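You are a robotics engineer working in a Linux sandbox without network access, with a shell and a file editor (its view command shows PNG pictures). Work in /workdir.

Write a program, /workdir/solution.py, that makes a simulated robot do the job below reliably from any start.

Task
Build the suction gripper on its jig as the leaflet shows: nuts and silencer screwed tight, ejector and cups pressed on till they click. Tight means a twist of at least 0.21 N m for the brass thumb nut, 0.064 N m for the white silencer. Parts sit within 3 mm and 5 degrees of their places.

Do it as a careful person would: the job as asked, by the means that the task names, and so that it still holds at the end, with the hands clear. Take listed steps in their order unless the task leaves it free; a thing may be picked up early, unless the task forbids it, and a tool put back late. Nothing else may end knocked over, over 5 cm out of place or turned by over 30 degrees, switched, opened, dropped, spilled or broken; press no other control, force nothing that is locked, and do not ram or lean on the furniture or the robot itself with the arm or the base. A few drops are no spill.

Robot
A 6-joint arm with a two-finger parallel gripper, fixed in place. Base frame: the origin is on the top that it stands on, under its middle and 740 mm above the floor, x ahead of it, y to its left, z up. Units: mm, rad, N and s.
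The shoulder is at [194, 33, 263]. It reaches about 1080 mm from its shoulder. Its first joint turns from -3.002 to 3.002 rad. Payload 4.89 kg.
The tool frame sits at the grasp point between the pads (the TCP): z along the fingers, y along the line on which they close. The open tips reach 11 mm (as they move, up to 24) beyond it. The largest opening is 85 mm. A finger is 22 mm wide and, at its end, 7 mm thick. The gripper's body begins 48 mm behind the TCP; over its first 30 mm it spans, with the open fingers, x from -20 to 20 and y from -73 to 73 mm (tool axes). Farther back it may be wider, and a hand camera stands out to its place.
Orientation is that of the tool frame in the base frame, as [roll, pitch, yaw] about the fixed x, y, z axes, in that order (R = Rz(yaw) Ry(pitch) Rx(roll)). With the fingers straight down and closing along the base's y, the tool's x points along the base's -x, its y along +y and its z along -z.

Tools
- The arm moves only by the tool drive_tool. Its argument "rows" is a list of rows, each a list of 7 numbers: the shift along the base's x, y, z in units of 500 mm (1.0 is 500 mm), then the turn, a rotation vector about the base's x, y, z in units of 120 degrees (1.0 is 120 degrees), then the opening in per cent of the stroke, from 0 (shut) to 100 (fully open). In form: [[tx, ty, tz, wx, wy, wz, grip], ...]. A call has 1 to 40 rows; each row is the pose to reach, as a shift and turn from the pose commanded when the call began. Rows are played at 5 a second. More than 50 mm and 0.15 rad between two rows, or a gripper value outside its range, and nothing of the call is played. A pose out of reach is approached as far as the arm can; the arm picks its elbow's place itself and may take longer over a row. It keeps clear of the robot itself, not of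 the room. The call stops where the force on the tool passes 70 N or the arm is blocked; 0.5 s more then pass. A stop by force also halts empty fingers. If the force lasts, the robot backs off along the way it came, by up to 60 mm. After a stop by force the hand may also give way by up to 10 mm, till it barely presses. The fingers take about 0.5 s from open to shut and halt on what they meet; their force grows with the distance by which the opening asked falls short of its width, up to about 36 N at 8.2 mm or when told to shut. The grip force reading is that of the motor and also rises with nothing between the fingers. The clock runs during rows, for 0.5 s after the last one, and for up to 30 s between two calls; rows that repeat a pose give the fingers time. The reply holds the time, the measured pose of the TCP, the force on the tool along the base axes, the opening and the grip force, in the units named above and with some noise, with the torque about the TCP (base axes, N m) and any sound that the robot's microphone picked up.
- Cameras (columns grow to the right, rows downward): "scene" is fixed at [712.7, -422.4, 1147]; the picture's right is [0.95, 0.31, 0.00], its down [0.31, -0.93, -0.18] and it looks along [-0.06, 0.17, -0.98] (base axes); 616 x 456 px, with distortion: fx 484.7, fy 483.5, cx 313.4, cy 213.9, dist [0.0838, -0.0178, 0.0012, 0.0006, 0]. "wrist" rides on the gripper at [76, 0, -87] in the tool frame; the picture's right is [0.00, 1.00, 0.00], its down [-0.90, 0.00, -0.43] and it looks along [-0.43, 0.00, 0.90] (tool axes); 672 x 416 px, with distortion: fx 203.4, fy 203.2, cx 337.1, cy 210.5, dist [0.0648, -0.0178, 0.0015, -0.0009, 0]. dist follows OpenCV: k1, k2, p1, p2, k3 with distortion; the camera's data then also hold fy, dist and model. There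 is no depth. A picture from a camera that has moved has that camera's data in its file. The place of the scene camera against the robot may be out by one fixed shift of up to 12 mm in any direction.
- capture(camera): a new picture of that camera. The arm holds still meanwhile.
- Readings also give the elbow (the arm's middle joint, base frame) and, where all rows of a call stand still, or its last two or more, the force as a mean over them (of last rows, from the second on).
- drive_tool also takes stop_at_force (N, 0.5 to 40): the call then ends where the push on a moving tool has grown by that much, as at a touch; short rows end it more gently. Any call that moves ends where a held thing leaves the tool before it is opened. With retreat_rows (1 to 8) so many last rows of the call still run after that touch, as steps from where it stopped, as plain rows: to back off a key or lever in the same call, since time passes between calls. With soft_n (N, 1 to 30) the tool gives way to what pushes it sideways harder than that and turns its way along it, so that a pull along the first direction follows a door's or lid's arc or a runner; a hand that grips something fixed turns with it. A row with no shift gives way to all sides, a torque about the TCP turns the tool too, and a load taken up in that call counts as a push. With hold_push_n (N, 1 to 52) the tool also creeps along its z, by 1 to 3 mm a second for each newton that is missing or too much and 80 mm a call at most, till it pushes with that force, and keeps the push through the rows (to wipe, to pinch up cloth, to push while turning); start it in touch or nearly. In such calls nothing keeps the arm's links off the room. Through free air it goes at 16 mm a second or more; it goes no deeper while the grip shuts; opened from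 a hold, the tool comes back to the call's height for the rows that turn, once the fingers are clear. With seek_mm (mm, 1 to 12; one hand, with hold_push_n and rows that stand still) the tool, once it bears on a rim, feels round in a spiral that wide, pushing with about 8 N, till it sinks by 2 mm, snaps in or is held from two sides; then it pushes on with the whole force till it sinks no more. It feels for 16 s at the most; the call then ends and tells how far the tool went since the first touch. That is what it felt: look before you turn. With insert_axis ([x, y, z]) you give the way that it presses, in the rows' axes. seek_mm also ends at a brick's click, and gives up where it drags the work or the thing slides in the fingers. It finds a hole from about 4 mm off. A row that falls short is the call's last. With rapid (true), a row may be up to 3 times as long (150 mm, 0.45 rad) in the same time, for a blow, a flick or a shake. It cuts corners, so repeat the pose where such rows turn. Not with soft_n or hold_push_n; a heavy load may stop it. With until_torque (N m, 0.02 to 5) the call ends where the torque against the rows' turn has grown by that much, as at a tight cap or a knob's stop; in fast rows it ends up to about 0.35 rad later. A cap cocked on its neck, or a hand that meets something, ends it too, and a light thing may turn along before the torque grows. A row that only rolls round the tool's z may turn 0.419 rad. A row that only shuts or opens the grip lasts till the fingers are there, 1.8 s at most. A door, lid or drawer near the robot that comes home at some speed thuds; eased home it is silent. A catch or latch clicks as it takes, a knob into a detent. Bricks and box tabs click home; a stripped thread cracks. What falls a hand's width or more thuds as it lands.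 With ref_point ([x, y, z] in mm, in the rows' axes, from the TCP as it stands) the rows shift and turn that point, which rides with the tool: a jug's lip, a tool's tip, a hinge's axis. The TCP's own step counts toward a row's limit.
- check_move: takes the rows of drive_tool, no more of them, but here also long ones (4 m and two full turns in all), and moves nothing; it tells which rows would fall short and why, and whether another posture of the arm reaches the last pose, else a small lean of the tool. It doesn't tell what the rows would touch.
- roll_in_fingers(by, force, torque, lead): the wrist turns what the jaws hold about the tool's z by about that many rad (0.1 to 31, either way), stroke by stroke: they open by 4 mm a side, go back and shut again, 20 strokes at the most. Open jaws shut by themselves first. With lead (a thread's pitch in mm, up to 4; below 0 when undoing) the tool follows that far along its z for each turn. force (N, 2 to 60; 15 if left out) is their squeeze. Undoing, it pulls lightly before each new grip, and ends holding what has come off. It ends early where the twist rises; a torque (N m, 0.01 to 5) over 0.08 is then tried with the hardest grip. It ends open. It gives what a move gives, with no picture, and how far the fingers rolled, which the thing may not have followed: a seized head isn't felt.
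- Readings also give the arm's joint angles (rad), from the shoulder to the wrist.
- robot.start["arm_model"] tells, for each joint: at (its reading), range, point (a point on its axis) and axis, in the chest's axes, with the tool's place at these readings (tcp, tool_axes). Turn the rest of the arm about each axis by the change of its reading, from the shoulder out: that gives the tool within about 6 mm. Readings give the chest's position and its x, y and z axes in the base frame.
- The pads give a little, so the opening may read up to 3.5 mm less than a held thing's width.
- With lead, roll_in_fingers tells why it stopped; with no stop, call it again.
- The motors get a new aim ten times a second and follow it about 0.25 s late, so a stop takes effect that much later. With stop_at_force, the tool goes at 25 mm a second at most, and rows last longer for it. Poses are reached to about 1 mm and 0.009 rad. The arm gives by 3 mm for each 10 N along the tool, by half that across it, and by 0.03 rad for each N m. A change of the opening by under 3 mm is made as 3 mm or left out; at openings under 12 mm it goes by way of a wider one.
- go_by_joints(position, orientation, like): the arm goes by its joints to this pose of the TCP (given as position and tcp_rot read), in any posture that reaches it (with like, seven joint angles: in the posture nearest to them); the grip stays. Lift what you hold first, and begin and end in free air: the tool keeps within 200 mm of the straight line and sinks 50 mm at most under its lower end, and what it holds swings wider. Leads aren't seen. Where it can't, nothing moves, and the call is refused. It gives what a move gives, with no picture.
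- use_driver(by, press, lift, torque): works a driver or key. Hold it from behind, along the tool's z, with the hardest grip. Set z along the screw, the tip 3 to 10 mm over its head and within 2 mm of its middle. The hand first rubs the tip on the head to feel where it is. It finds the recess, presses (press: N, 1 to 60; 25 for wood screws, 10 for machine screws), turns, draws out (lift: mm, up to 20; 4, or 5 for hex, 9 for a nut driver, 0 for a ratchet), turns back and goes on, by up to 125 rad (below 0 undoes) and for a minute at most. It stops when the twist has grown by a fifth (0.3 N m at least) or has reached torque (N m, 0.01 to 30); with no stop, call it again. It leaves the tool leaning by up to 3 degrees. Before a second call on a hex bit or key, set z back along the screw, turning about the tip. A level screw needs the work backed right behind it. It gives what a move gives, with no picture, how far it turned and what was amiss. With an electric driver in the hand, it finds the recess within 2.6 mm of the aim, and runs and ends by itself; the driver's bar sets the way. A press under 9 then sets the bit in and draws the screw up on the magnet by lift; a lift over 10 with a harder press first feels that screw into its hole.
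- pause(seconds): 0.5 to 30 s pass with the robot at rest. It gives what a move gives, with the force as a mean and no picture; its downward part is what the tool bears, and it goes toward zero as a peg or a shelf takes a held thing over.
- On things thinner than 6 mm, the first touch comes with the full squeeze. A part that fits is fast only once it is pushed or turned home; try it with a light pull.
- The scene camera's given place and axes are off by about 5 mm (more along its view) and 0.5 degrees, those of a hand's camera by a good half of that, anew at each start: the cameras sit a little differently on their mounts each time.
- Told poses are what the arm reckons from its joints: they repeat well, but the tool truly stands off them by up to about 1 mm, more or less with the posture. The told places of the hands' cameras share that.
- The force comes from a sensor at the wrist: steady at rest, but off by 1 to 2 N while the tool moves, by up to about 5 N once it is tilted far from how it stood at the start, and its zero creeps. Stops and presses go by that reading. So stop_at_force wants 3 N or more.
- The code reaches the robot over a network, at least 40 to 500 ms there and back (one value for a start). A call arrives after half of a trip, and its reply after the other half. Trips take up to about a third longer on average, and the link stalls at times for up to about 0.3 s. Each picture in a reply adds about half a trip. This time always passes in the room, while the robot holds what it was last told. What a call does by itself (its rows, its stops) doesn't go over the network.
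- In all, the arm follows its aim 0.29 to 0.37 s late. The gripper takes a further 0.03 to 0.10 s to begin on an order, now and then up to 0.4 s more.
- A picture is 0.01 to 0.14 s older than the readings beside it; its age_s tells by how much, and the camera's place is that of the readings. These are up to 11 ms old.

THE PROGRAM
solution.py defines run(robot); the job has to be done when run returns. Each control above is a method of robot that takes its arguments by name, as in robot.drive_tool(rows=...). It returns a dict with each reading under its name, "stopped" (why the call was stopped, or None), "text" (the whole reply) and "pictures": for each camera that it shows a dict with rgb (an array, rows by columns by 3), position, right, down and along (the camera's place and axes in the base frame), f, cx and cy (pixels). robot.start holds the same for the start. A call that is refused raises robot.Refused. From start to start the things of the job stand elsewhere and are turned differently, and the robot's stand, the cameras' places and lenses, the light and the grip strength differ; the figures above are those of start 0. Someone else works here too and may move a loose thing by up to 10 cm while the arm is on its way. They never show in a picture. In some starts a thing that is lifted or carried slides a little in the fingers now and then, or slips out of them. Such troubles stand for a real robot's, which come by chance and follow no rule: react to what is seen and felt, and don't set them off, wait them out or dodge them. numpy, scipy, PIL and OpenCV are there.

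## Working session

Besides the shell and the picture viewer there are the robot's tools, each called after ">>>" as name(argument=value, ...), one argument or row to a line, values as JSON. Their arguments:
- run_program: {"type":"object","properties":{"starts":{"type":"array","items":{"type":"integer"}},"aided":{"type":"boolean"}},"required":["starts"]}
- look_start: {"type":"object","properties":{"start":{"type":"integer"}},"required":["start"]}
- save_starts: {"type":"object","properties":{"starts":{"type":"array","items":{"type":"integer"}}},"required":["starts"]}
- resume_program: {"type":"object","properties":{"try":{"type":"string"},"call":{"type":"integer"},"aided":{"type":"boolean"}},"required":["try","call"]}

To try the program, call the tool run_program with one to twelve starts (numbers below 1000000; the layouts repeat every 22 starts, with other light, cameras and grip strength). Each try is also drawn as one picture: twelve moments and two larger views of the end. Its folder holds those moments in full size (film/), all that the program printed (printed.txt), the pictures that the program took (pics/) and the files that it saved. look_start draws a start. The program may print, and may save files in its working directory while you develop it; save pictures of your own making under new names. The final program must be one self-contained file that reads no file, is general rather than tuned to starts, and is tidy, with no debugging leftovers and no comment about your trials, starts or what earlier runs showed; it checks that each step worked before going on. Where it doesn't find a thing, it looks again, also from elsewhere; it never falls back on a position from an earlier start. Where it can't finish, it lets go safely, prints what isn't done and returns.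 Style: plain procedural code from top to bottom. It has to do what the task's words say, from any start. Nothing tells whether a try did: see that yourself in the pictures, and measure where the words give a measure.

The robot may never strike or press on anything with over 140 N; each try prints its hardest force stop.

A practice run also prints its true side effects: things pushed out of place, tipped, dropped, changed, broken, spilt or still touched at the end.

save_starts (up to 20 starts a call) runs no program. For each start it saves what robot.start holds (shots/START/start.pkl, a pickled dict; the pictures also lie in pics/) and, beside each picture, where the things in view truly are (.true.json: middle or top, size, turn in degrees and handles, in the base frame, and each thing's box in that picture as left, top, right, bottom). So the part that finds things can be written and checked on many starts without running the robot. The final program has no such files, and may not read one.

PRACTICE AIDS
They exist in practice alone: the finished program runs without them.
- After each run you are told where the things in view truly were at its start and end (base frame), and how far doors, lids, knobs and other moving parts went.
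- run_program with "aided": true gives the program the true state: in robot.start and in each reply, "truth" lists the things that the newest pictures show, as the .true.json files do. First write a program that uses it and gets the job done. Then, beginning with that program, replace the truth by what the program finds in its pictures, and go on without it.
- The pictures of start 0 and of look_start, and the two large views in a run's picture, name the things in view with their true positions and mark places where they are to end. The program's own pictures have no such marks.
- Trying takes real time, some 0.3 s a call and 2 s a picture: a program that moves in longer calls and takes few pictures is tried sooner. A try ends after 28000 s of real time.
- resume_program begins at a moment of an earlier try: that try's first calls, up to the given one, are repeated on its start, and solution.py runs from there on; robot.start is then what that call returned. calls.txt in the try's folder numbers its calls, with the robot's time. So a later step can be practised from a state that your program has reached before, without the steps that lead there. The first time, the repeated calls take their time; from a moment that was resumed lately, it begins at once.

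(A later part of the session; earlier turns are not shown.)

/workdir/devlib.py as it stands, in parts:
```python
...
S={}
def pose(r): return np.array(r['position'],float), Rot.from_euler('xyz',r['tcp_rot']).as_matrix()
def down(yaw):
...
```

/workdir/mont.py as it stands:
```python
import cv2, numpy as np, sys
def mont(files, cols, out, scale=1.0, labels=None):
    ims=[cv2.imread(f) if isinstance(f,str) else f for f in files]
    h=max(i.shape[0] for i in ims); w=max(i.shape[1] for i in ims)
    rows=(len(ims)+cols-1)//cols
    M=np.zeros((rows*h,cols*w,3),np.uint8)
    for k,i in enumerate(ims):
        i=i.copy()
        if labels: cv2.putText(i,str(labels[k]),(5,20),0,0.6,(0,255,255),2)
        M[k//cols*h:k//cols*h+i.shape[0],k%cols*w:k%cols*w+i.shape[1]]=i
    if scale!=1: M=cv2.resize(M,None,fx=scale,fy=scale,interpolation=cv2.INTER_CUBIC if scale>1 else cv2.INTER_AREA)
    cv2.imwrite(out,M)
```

View /workdir/v/a.png

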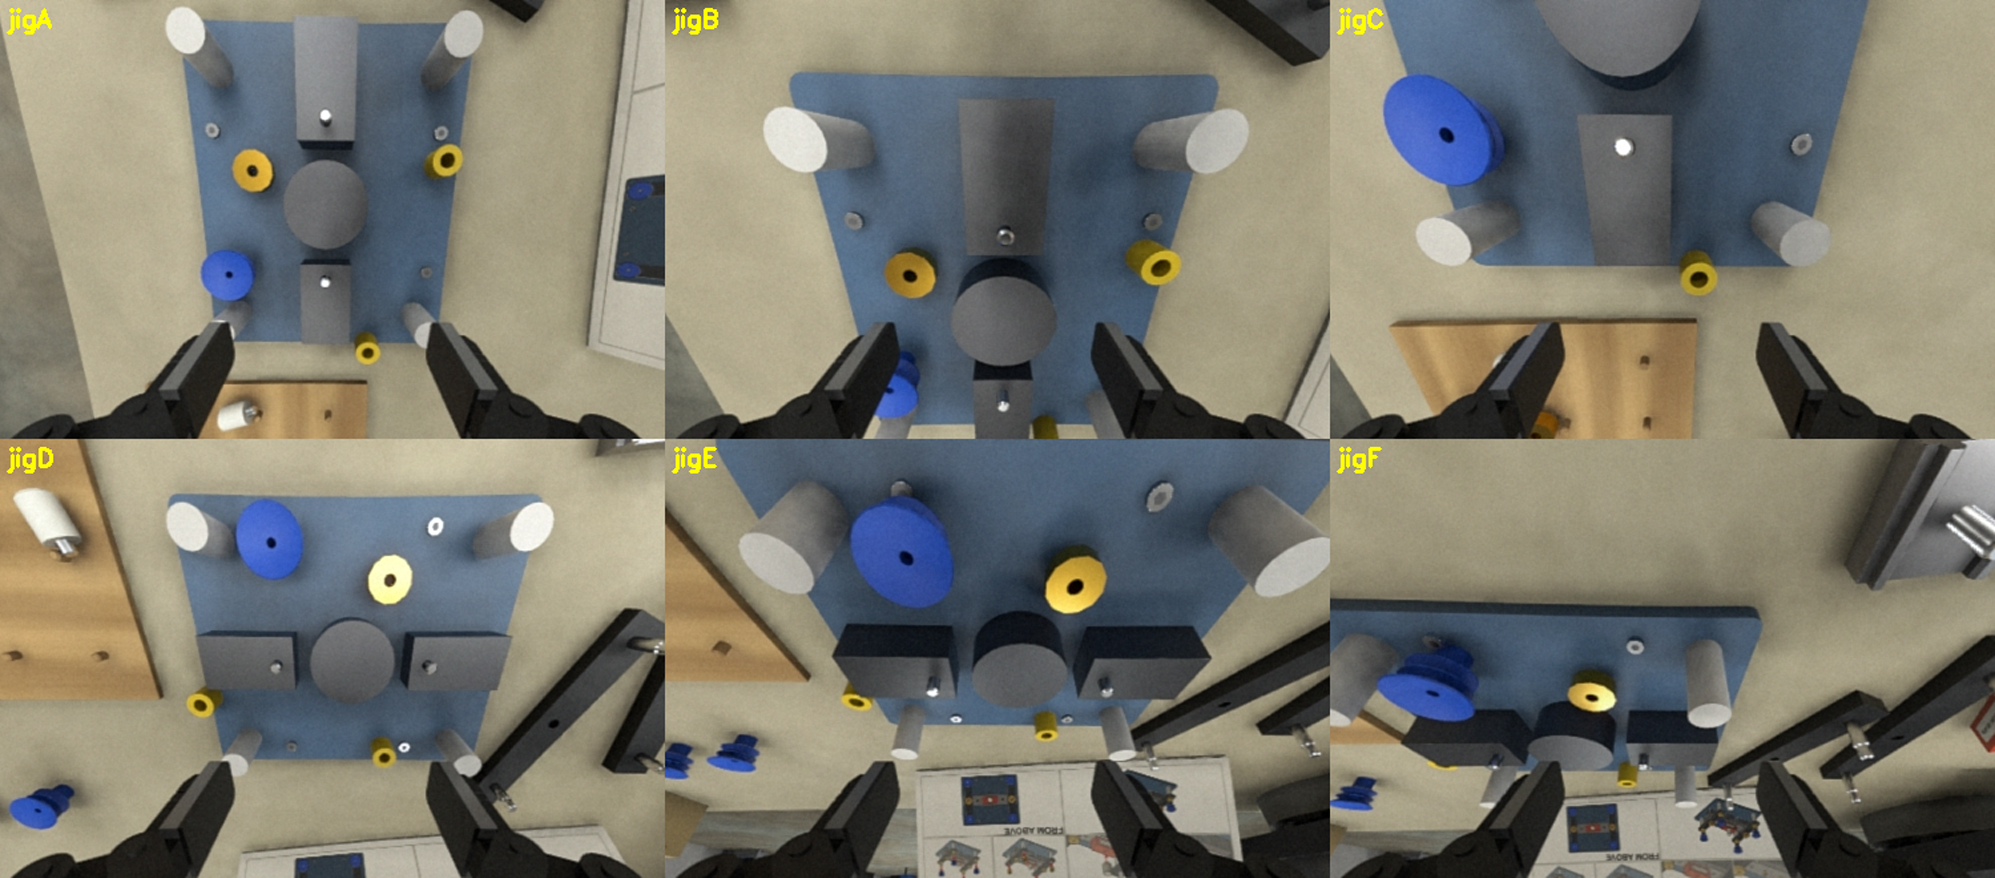

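View /workdir/v/b.png

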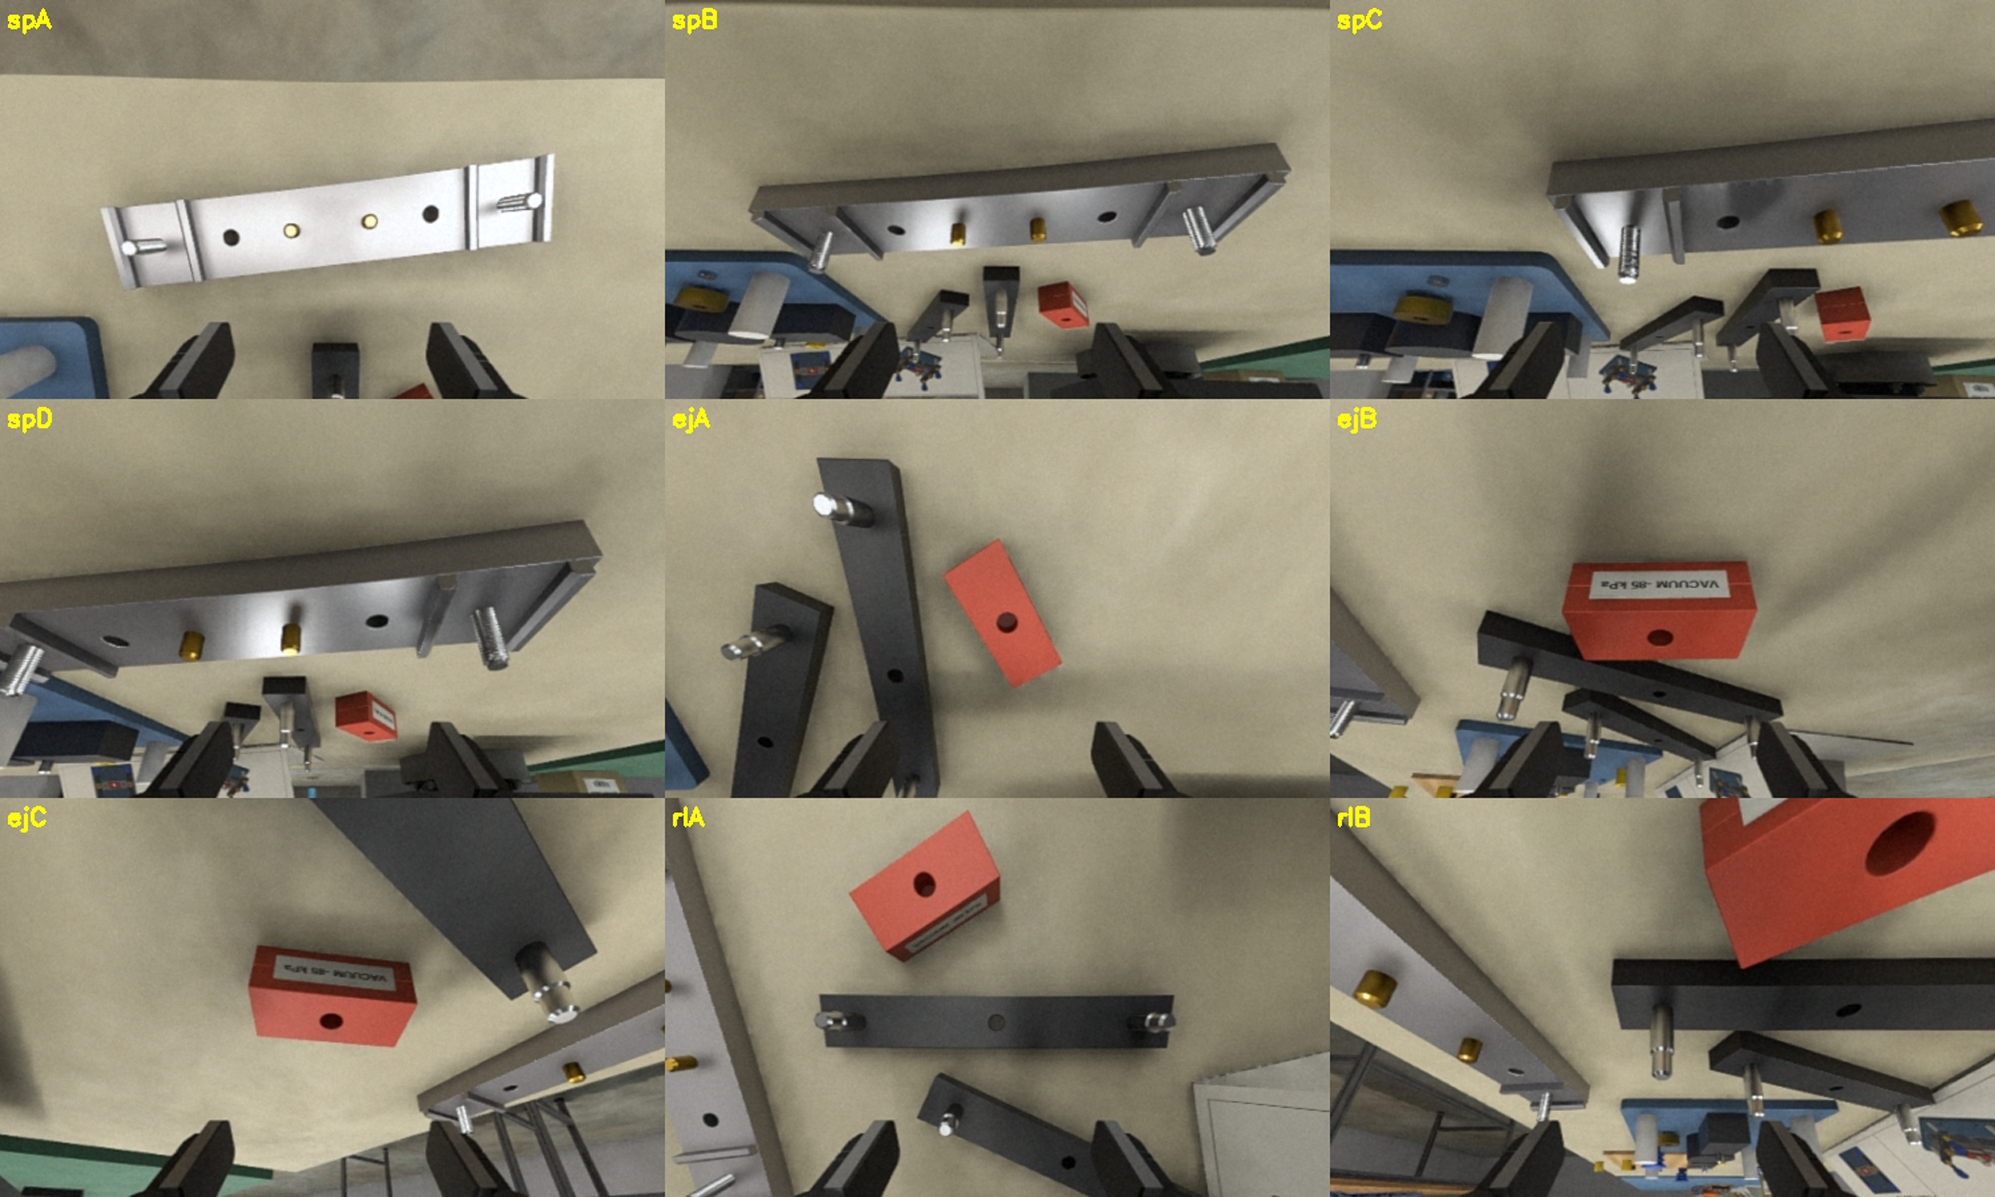

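View /workdir/v/c.png

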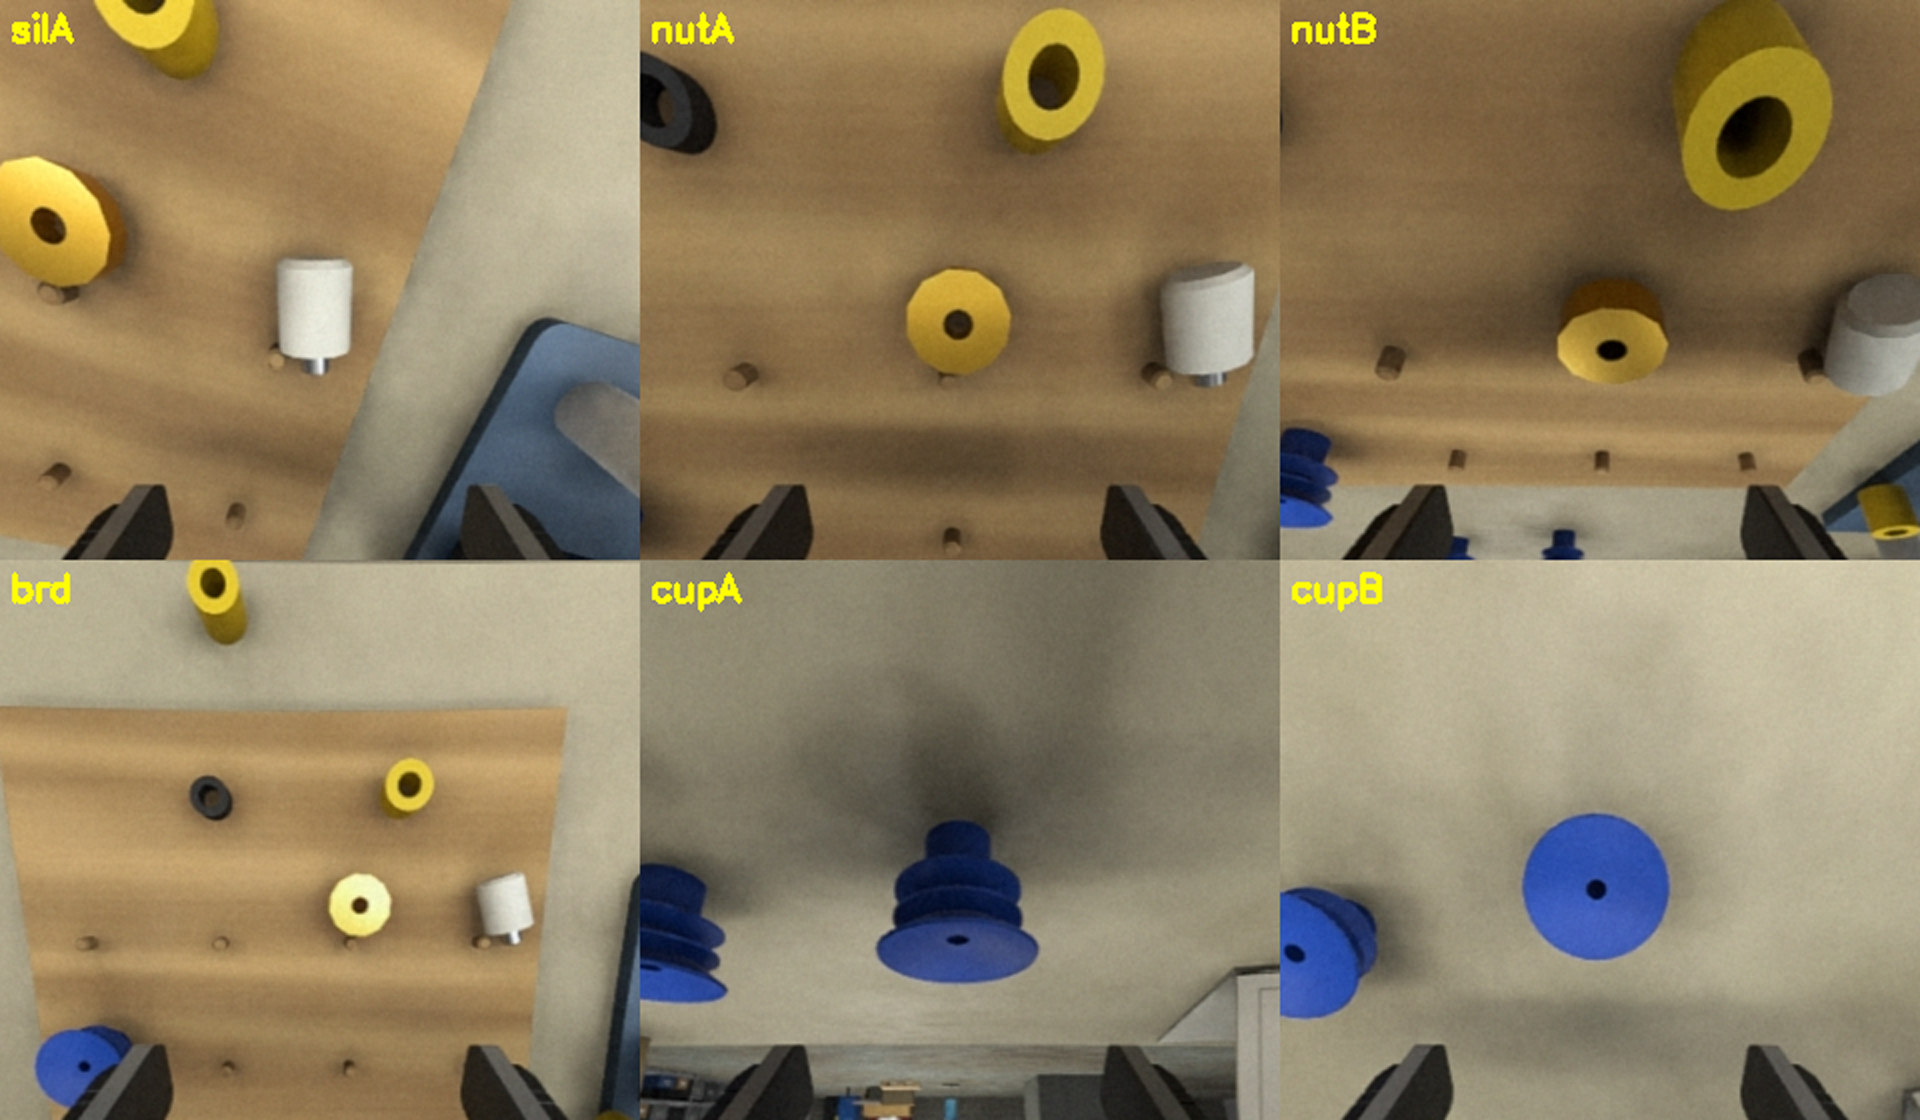

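```bash
cd /workdir; cat > geo.py <<'E'
import numpy as np, cv2, pickle, json
from scipy.spatial.transform import Rotation as Rot
def load(f):
    P=pickle.load(open(f,'rb')); return P
def loadpic(base):
    P=json.load(open(base+'.json')); P={k:(np.array(v) if isinstance(v,list) else v) for k,v in P.items()}
    P['rgb']=cv2.imread(base+'.png')[...,::-1].copy(); return P
def axes(P): return np.stack([P['right'],P['down'],P['along']],1)
def proj(P,X):
    c=(np.asarray(X,float)-P['position'])@axes(P)
    x,y=c[...,0]/c[...,2],c[...,1]/c[...,2]; k1,k2,p1,p2,k3=P['dist']; r=x*x+y*y
    g=1+k1*r+k2*r*r
    return np.stack([P['f']*(x*g+2*p1*x*y+p2*(r+2*x*x))+P['cx'],P['fy']*(y*g+p1*(r+2*y*y)+2*p2*x*y)+P['cy']],-1)
def ray(P,uv):
    K=np.array([[P['f'],0,P['cx']],[0,P['fy'],P['cy']],[0,0,1]])
    n=cv2.undistortPointsIter(np.array(uv,float).reshape(-1,1,2),K,np.array(P['dist']),None,None,(3,50,1e-9)).reshape(-1,2)
    d=np.c_[n,np.ones(len(n))]@axes(P).T
    return d/np.linalg.norm(d,axis=1,keepdims=True)
def onz(P,uv,z):
    d=ray(P,uv); return P['position']+d*((z-P['position'][2])/d[:,2:])
def tri(obs):
    A=np.zeros((3,3));b=np.zeros(3)
    for P,uv in obs:
        d=ray(P,uv)[0]; M=np.eye(3)-np.outer(d,d); A+=M; b+=M@P['position']
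    X=np.linalg.solve(A,b)
    return X,[np.round(proj(P,X)-uv,1) for P,uv in obs]
def plane(P,o,ex,ey,xr,yr,res):
    xs=np.arange(xr[0],xr[1],res); ys=np.arange(yr[1],yr[0],-res)
    X=np.array(o,float)+xs[None,:,None]*np.array(ex)+ys[:,None,None]*np.array(ey)
    uv=proj(P,X).astype(np.float32)
    return cv2.remap(P['rgb'][...,::-1],uv[...,0],uv[...,1],cv2.INTER_CUBIC)
def grid(im,xr,yr,res,step=10):
    im=im.copy(); o=im.copy()
    for x in np.arange(np.ceil(xr[0]/step)*step,xr[1],step):
        u=int(round((x-xr[0])/res)); cv2.line(o,(u,0),(u,im.shape[0]),(0,255,0),1); cv2.putText(im,'%d'%x,(u+1,10),0,0.33,(0,0,255),1); cv2.putText(o,'%d'%x,(u+1,10),0,0.33,(0,0,255),1)
    for y in np.arange(np.ceil(yr[0]/step)*step,yr[1],step):
        v=int(round((yr[1]-y)/res)); cv2.line(o,(0,v),(im.shape[1],v),(0,255,0),1); cv2.putText(im,'%d'%y,(1,v-1),0,0.33,(0,0,255),1);cv2.putText(o,'%d'%y,(1,v-1),0,0.33,(0,0,255),1)
    return cv2.addWeighted(im,0.75,o,0.25,0)
E
cat > m1.py <<'E'
from geo import *
L=lambda n: load(f'runs/004_start4/{n}.pkl')
def q(n,x,y,k,cols=3,w=500,h=330,x0=86,s=1.33): return (L(n),np.array([x/s-(k%cols)*w+x0,y/s-(k//cols)*h]))
N=['jigA','jigB','jigC','jigD','jigE','jigF']
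def T(name,*o):
    X,e=tri([q(N[k],x,y,k) for k,x,y in o]); print(name,X.round(1),e); return X
a=T('post--',(0,186,30),(1,795,140),(3,532,527),(5,1708,713))
b=T('post-+',(0,464,34),(1,1217,141),(4,1122,755))
c=T('post+-',(2,1444,241),(3,187,527),(4,775,565))
d=T('post++',(2,1806,242),(3,235,765),(4,905,754))
p1=T('pin-',(0,325,116),(1,1005,236),(3,429,667),(4,1107,690))
p2=T('pin+',(0,325,283),(2,1624,147),(3,276,667),(4,932,690))
T('disc',(0,325,204),(1,1004,320),(3,352,662),(4,1020,675))
T('screw',(0,212,130),(1,854,220),(3,435,526),(4,1159,497),(5,1635,647))
T('screw',(0,441,133),(1,1152,221),(3,404,747),(4,1067,719))
print(np.linalg.norm(a-b),np.linalg.norm(c-d),np.linalg.norm(a-c),np.linalg.norm(b-d),np.linalg.norm(p1-p2),(a+b+c+d)/4,np.degrees(np.arctan2(*(c+d-a-b)[1::-1])))
N=['spA','spB','spC','spD','ejA','ejB','ejC','rlA','rlB']
def T(name,*o):
    X,e=tri([q(N[k],x,y,k,h=300) for k,x,y in o]); print(name,X.round(1),e); return X
h1=T('hole',(0,231,237),(1,897,230),(2,1728,222),(3,116,641))
h2=T('hole',(0,430,214),(1,1107,216),(3,377,621))
b1=T('barb',(0,291,231),(1,957,243),(2,1830,238),(3,190,657))
b2=T('barb',(0,370,222),(1,1039,238),(2,1968,230),(3,291,650))
s1=T('stud',(0,129,247),(1,818,271),(2,1629,280))
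s2=T('stud',(0,536,201),(1,1207,250),(3,497,664))
print(np.linalg.norm(h1-h2),np.linalg.norm(b1-b2),np.linalg.norm(s1-s2))
T('ejhole',(4,1007,622),(5,1660,637),(6,331,1021),(7,924,884))
T('railhole',(4,896,676),(5,1659,694),(7,997,1023),(8,1849,1010))
T('stem',(4,825,504),(5,1507,716),(7,823,1020),(8,1663,1077))
T('stem',(5,1755,747),(7,1168,1021),(6,565,1015))
E
python3 m1.py
```

```text
post-- [ 453.5 -392.1   55.5] [array([0.4, 4.2]), array([2.6, 3.6]), array([ 0.9, -0.1]), array([5. , 1.2])]
post-+ [ 453.  -229.3   55.1] [array([0.3, 2.4]), array([0.2, 1.3]), array([ 2., -0.])]
post+- [ 644.5 -392.9   57. ] [array([-0.3,  4.5]), array([ 1.9, -0.6]), array([4.1, 1. ])]
post++ [ 645.3 -230.6   55.2] [array([-2.1,  4.2]), array([1.4, 0.1]), array([1.2, 0.1])]
pin- [ 492.8 -311.2   47.1] [array([0.5, 2.8]), array([0.5, 1.5]), array([2.3, 0.3]), array([ 1.3, -0.9])]
pin+ [ 605.6 -311.9   49. ] [array([-0.1,  0.8]), array([-0.8,  4.4]), array([1.2, 0.2]), array([2.3, 0.3])]
disc [ 548.8 -311.9   35.2] [array([0.3, 3. ]), array([-0.7,  0. ]), array([1.7, 0.6]), array([ 1.3, -0.3])]
screw [ 494.  -400.1   13.6] [array([0.7, 2.6]), array([0.5, 2.7]), array([1.1, 0.3]), array([ 2.6, -0.6]), array([ 2.9, -0.5])]
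screw [ 494.  -221.5   11.7] [array([0. , 2.3]), array([0.5, 0.9]), array([ 0.8, -0.1]), array([ 1.3, -0.4])]
162.80869754254613 162.30905173171263 191.0108514116475 192.35528097529334 112.74771111466336 [ 549.0704945  -311.22893732   55.68990799] -0.3224459617077498
hole [ 334.7 -467.2   15.8] [array([ 1. , -0.2]), array([-0.5,  0.3]), array([-0.7, -0.5]), array([0.2, 0.6])]
hole [ 223.  -479.4   15.5] [array([-0.6, -0. ]), array([0.1, 0.2]), array([ 0.5, -0.1])]
barb [ 299.9 -470.9   26.1] [array([-0. , -0.4]), array([0.5, 0. ]), array([-0.9, -0.2]), array([0. , 0.3])]
barb [ 257.7 -475.5   26.2] [array([ 0.1, -0.6]), array([-0. ,  0.3]), array([-1.5, -0.4]), array([0.5, 0.3])]
stud [ 373.2 -463.    39.4] [array([2.3, 0.1]), array([-1.1,  0.7]), array([-0.8,  0. ])]
stud [ 183.1 -483.3   38.2] [array([-2.7,  0.7]), array([0.9, 0.4]), array([2.1, 0.5])]
112.39331054373939 42.493841950423636 191.22089575437195
ejhole [ 208.9 -330.6   25. ] [array([3.3, 0.8]), array([1.6, 0. ]), array([3.2, 2.2]), array([2. , 4.7])]
railhole [ 274.3 -296.3   13.7] [array([ 2.9, -0.1]), array([0.8, 0.4]), array([-0.3,  1.6]), array([-2.1,  1.6])]
stem [ 273.7 -377.1   45.6] [array([5.8, 1.8]), array([-0.4,  1.7]), array([1. , 2.3]), array([-1.7,  0.5])]
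stem [ 268.6 -253.6   82.5] [array([-18.8,  51. ]), array([-36.5, -10.3]), array([-467.1, -212.2])]
```

```bash
cd /workdir; cat > m2.py <<'E'
from geo import *
from scipy.optimize import least_squares
import functools
L=functools.cache(lambda n: load(f'runs/004_start4/{n}.pkl'))
def q(n,x,y,k,cols=3,w=500,h=330,x0=86,s=1.33): return (n,np.array([(x+.5)/s-.5-(k%cols)*w+x0,(y+.5)/s-.5-(k//cols)*h]))
O={}
N=['jigA','jigB','jigC','jigD','jigE','jigF']
def T(name,*o): O[name]=[q(N[k],x,y,k) for k,x,y in o]
T('post--',(0,186,30),(1,795,140),(3,532,527),(5,1708,713))
T('post-+',(0,464,34),(1,1217,141),(4,1122,755))
T('post+-',(2,1444,241),(3,187,527),(4,775,565))
T('post++',(2,1806,242),(3,235,765),(4,905,754))
T('pin-',(0,325,116),(1,1005,236),(3,429,667),(4,1107,690))
T('pin+',(0,325,283),(2,1624,147),(3,276,667),(4,932,690))
T('disc',(0,325,204),(1,1004,320),(3,352,662),(4,1020,675))
T('screw',(0,212,130),(1,854,220),(3,435,526),(4,1159,497),(5,1635,647))
T('screw2',(0,441,133),(1,1152,221),(3,404,747),(4,1067,719))
T('cup',(0,229,274),(2,1446,134),(3,271,543),(4,905,557),(5,1432,693))
T('nut',(0,252,171),(1,909,276),(3,390,580),(4,1075,586),(5,1592,697))
N=['spA','spB','spC','spD','ejA','ejB','ejC','rlA','rlB']
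def T(name,*o): O[name]=[q(N[k],x,y,k,h=300) for k,x,y in o]
T('hole',(0,231,237),(1,897,230),(2,1728,222),(3,116,641),(7,711,1120))
T('hole2',(0,430,214),(1,1107,216),(3,377,621))
T('barb',(0,291,231),(1,957,243),(2,1830,238),(3,190,657))
T('barb2',(0,370,222),(1,1039,238),(2,1968,230),(3,291,650))
T('stud',(0,129,247),(1,818,271),(2,1629,280))
T('stud2',(0,536,201),(1,1207,250),(3,497,664))
T('ejhole',(4,1007,622),(5,1660,637),(6,331,1021),(7,924,884))
T('railhole',(4,896,676),(5,1659,694),(7,997,1023),(8,1849,1010))
T('stem',(4,825,504),(5,1507,716),(7,823,1020),(8,1663,1077))
T('stem2',(5,1755,747),(7,1168,1021))
def cor(P,h):
    Q=dict(P); A=axes(P); Q['position']=P['position']+A@h[:3]; B=A@Rot.from_rotvec(h[3:6]/100).as_matrix()
    Q['right'],Q['down'],Q['along']=B.T; return Q
def res(h):
    return np.concatenate([np.concatenate([proj(cor(L(n),h),tri([(cor(L(n),h),uv) for n,uv in o])[0])-uv for n,uv in o]) for o in O.values()])
if __name__=='__main__':
  r=least_squares(res,np.zeros(6),loss='soft_l1',diff_step=None,x_scale=1.0)
  print(r.x,np.sqrt(np.mean(r.fun**2)))
  X={k:tri([(cor(L(n),r.x),uv) for n,uv in o])[0] for k,o in O.items()}
  for k in X: print(k,X[k].round(1))
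  d=lambda a,b:print(a,b,np.linalg.norm(X[a]-X[b]).round(2))
  d('post--','post-+');d('post+-','post++');d('post--','post+-');d('post-+','post++');d('pin-','pin+');d('hole','hole2');d('barb','barb2');d('stud','stud2');d('stem','stem2')
  np.save('h4.npy',r.x)
  P=L('jigA'); print(P['R'].T@(P['position']-P['tcp']), P['R'].T@axes(P))
E
python3 m2.py
```

```text
[ 1.56316828  1.72739797  2.14753029  0.03528546  0.11497059 -0.46923777] 0.534336692047501
post-- [ 454.6 -390.2   55.7]
post-+ [ 454.6 -229.7   56.1]
post+- [ 644.7 -389.9   56.6]
post++ [ 644.  -229.8   56.4]
pin- [ 493.7 -310.1   48.7]
pin+ [ 605.7 -309.9   49.5]
disc [ 548.8 -310.5   36.8]
screw [ 494.6 -397.8   14.6]
screw2 [ 494.6 -222.1   13.9]
cup [ 602.5 -385.7   40. ]
nut [ 524.3 -366.3   26.9]
hole [ 333.  -464.7   16.6]
hole2 [ 221.9 -477.6   16.4]
barb [ 298.2 -468.6   26.9]
barb2 [ 256.3 -473.4   26.9]
stud [ 371.  -460.6   40.1]
stud2 [ 182.5 -481.7   38.8]
ejhole [ 209.7 -329.6   26.7]
railhole [ 274.8 -294.6   14.2]
stem [ 274.4 -374.5   45.9]
stem2 [ 275.6 -212.1   37.6]
post-- post-+ 160.53
post+- post++ 160.04
post-- post+- 190.11
post-+ post++ 189.42
pin- pin+ 111.95
hole hole2 111.84
barb barb2 42.21
stud stud2 189.67
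stem stem2 162.69
[ 76.40967417   0.11807789 -87.53963531] [[ 2.00985016e-03 -9.03971878e-01 -4.27789347e-01]
 [ 1.00003445e+00  1.82173325e-03  6.83988380e-04]
 [ 2.12863068e-04 -4.27824281e-01  9.03963969e-01]]
```

```bash
cd /workdir; cat > m3.py <<'E'
from m2 import *
from mont import mont
h=np.load('h4.npy'); C=lambda n:cor(L(n),h)
def G(n,o,yaw,xr,yr,res,step=10,vert=False):
    a=np.radians(yaw); ex=[np.cos(a),np.sin(a),0]; ey=[0,0,1] if vert else [-np.sin(a),np.cos(a),0]
    return grid(plane(C(n),o,ex,ey,xr,yr,res),xr,yr,res,step)
if __name__=='__main__':
  j=[549.6,-310]
  mont([G('jigD',j+[10],0,(-130,130),(-110,110),.3),G('jigD',j+[36],0,(-130,130),(-110,110),.3),
      G('spA',[277.4,-471.1,16],6.6,(-130,130),(-50,50),.3)],2,'v/a.png')
  mont([G('rlA',[274.8,-294.6,14],90,(-110,110),(-30,30),.22),G('spB',[277.4+22*.115,-471.1-22,0],6.6,(-125,125),(-5,45),.25,5,True),
      G('rlB',[274.8,-294.6,0],90,(-110,0),(-5,55),.12,5,True),G('spD',[277.4,-471.1,0],6.6,(-125,0),(-5,45),.12,5,True),
      G('cupA',[852,-160,0],0,(-30,30),(-10,50),.12,5,True),G('silA',[747,-394,19],17,(-30,30),(-30,30),.12,5)],2,'v/b.png')
E
python3 m3.py
```

```text
(no output)
```

View /workdir/v/a.png

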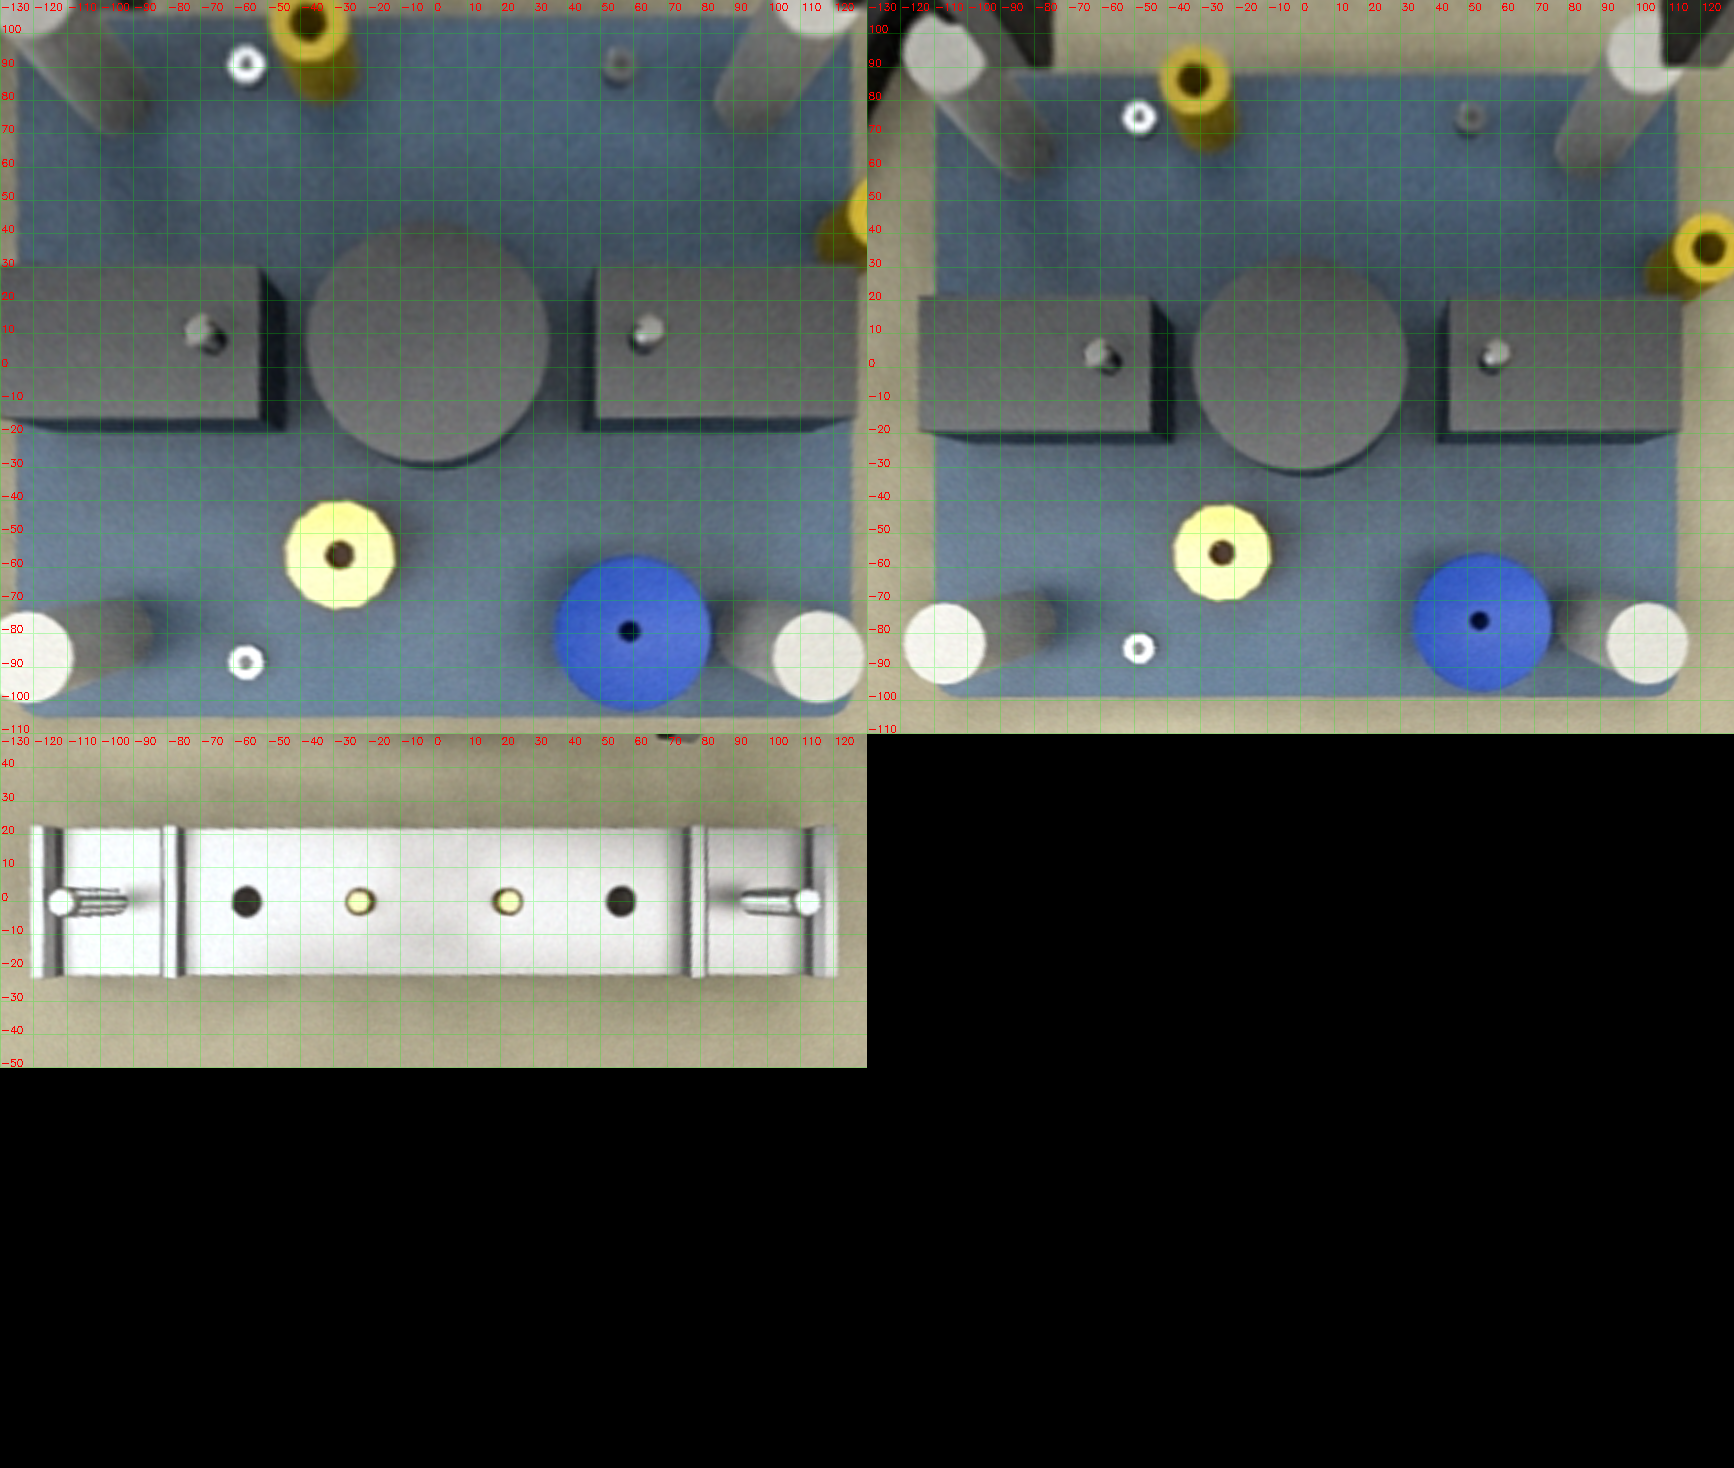

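View /workdir/v/b.png

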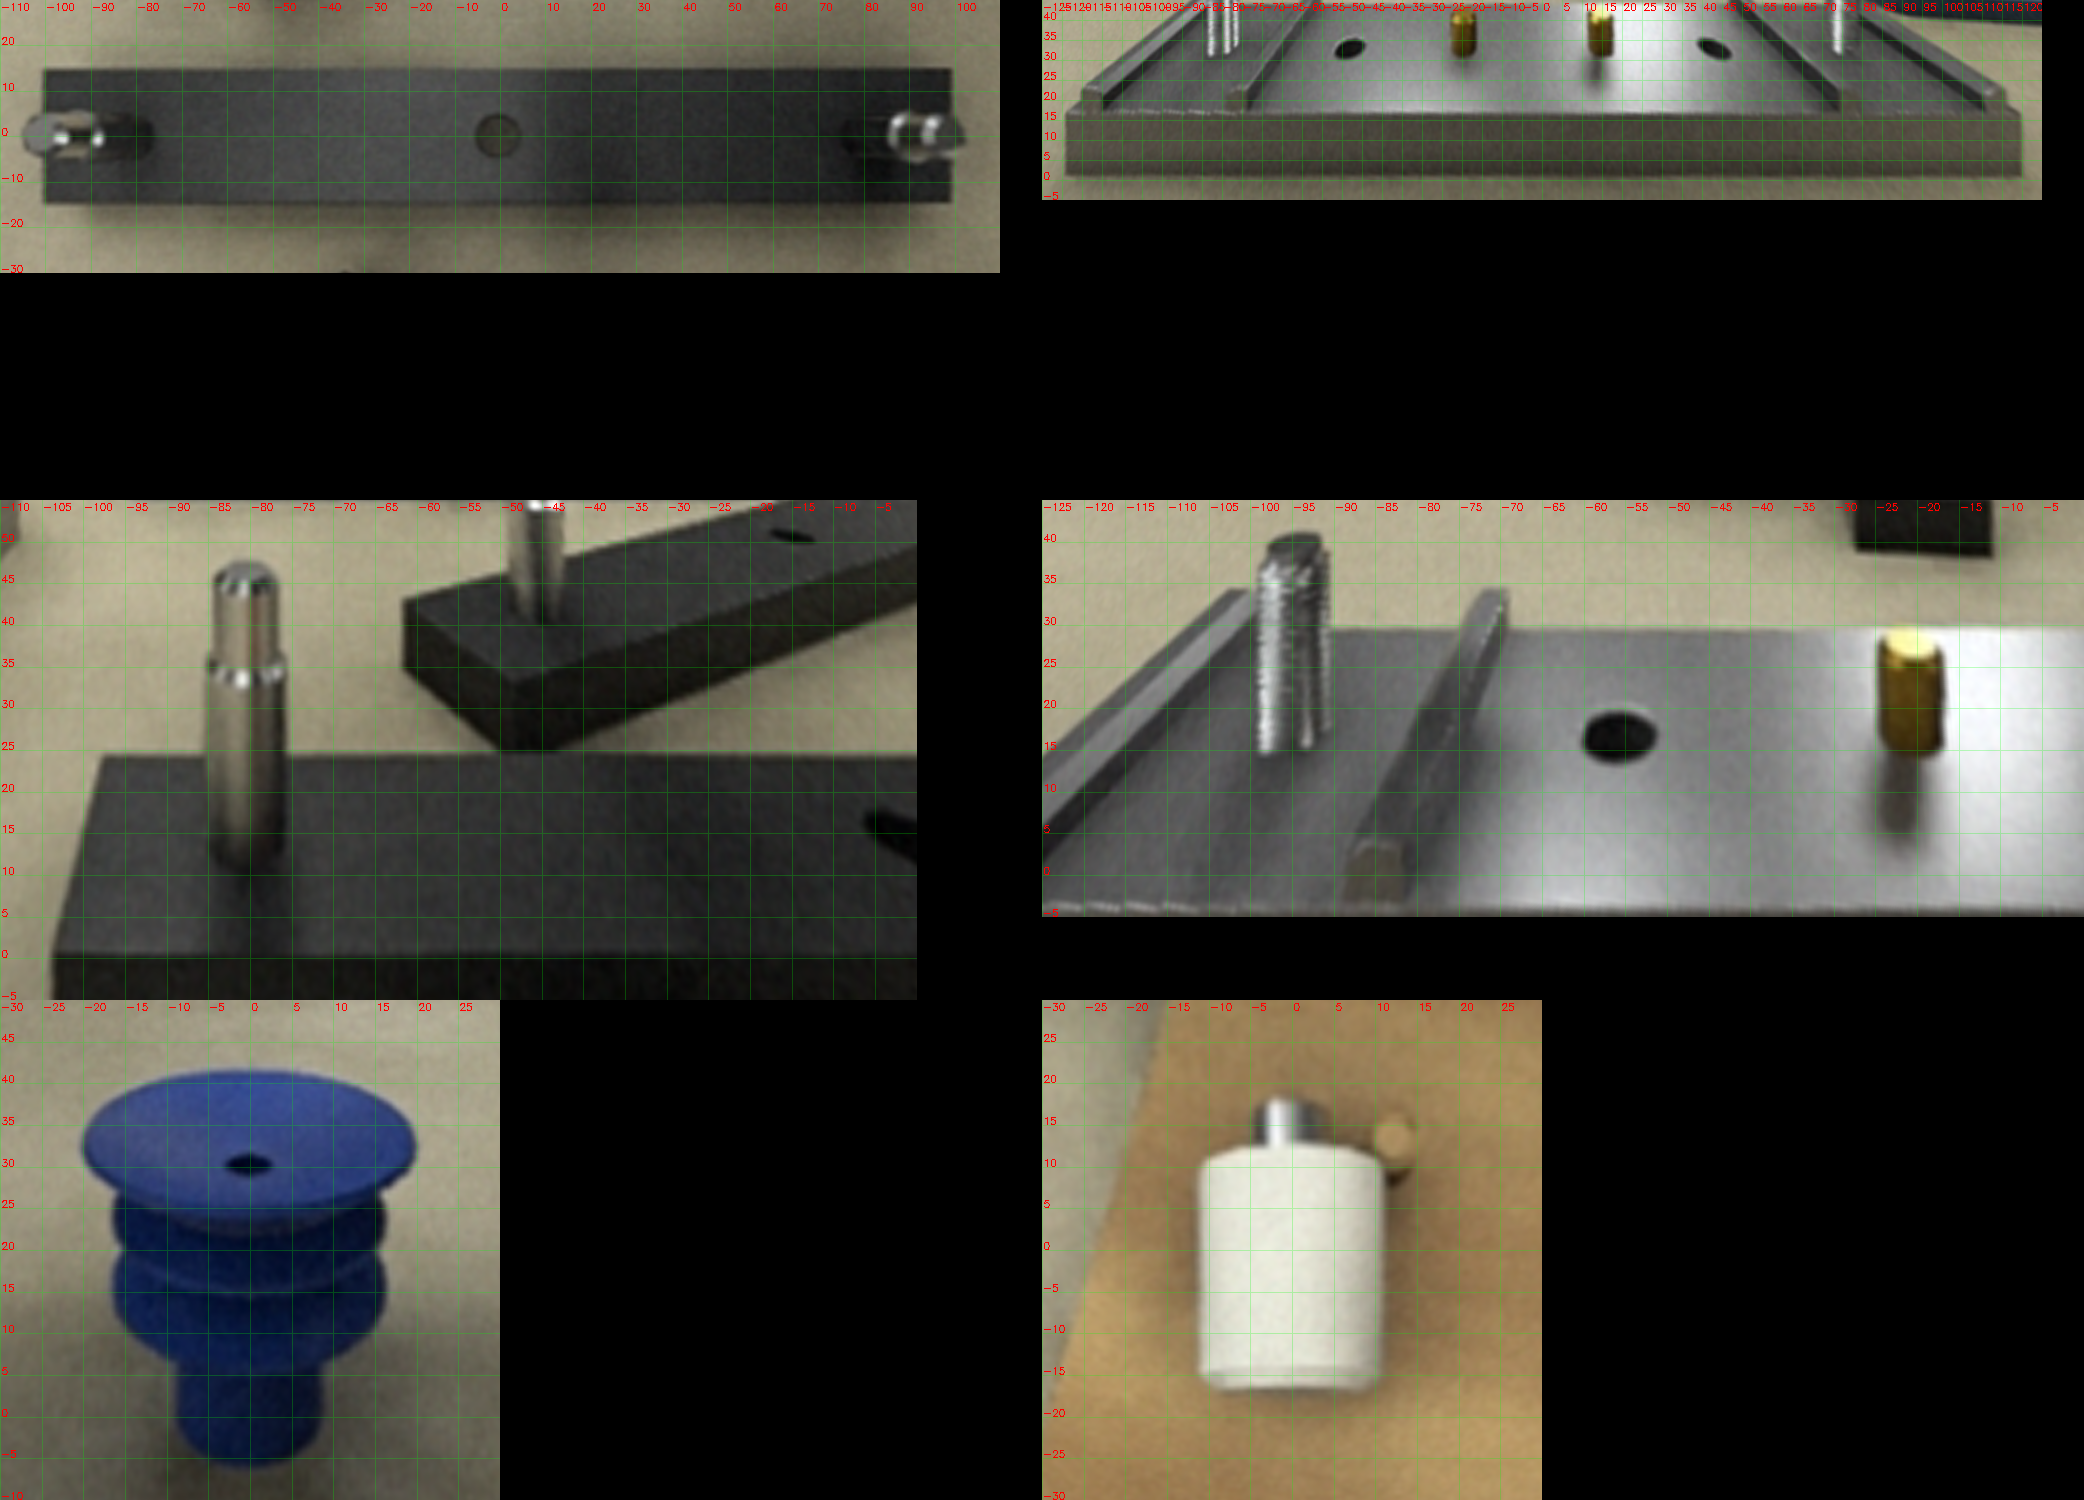

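```bash
cd /workdir; cat > m4.py <<'E'
from geo import *
from mont import mont
def draw(s,cam):
    P=loadpic(f'shots/{s}/pics/000_{cam}')
    t=[t for c in ('scene','wrist') for t in json.load(open(f'shots/{s}/pics/000_{c}.true.json'))['things'] if t['name']=='leaflet'][0]
    R=Rot.from_euler('z',t['yaw'],degrees=True).as_matrix(); c=np.array(t['centre'][:2]+[0])
    im=cv2.resize(P['rgb'][...,::-1],None,fx=1.4,fy=1.4)
    for poly in ([(-210,-96,0),(210,-96,0),(210,57,265),(-210,57,265)],[(-190,-96,0),(190,-96,0),(190,96,0),(-190,96,0)]):
        poly=np.array(poly,float); pts=np.concatenate([np.linspace(poly[i],poly[(i+1)%4],20) for i in range(4)])
        for u in proj(P,pts@R.T+c): cv2.circle(im,tuple(((u+.5)*1.4).astype(int)),1,(0,0,255),-1)
    return im
mont([draw(17,'wrist'),draw(9,'scene') if 0 else draw(20,'scene'),draw(13,'wrist'),draw(1,'scene')],2,'v/a.png')
E
python3 m4.py
```

```text
(no output)
```

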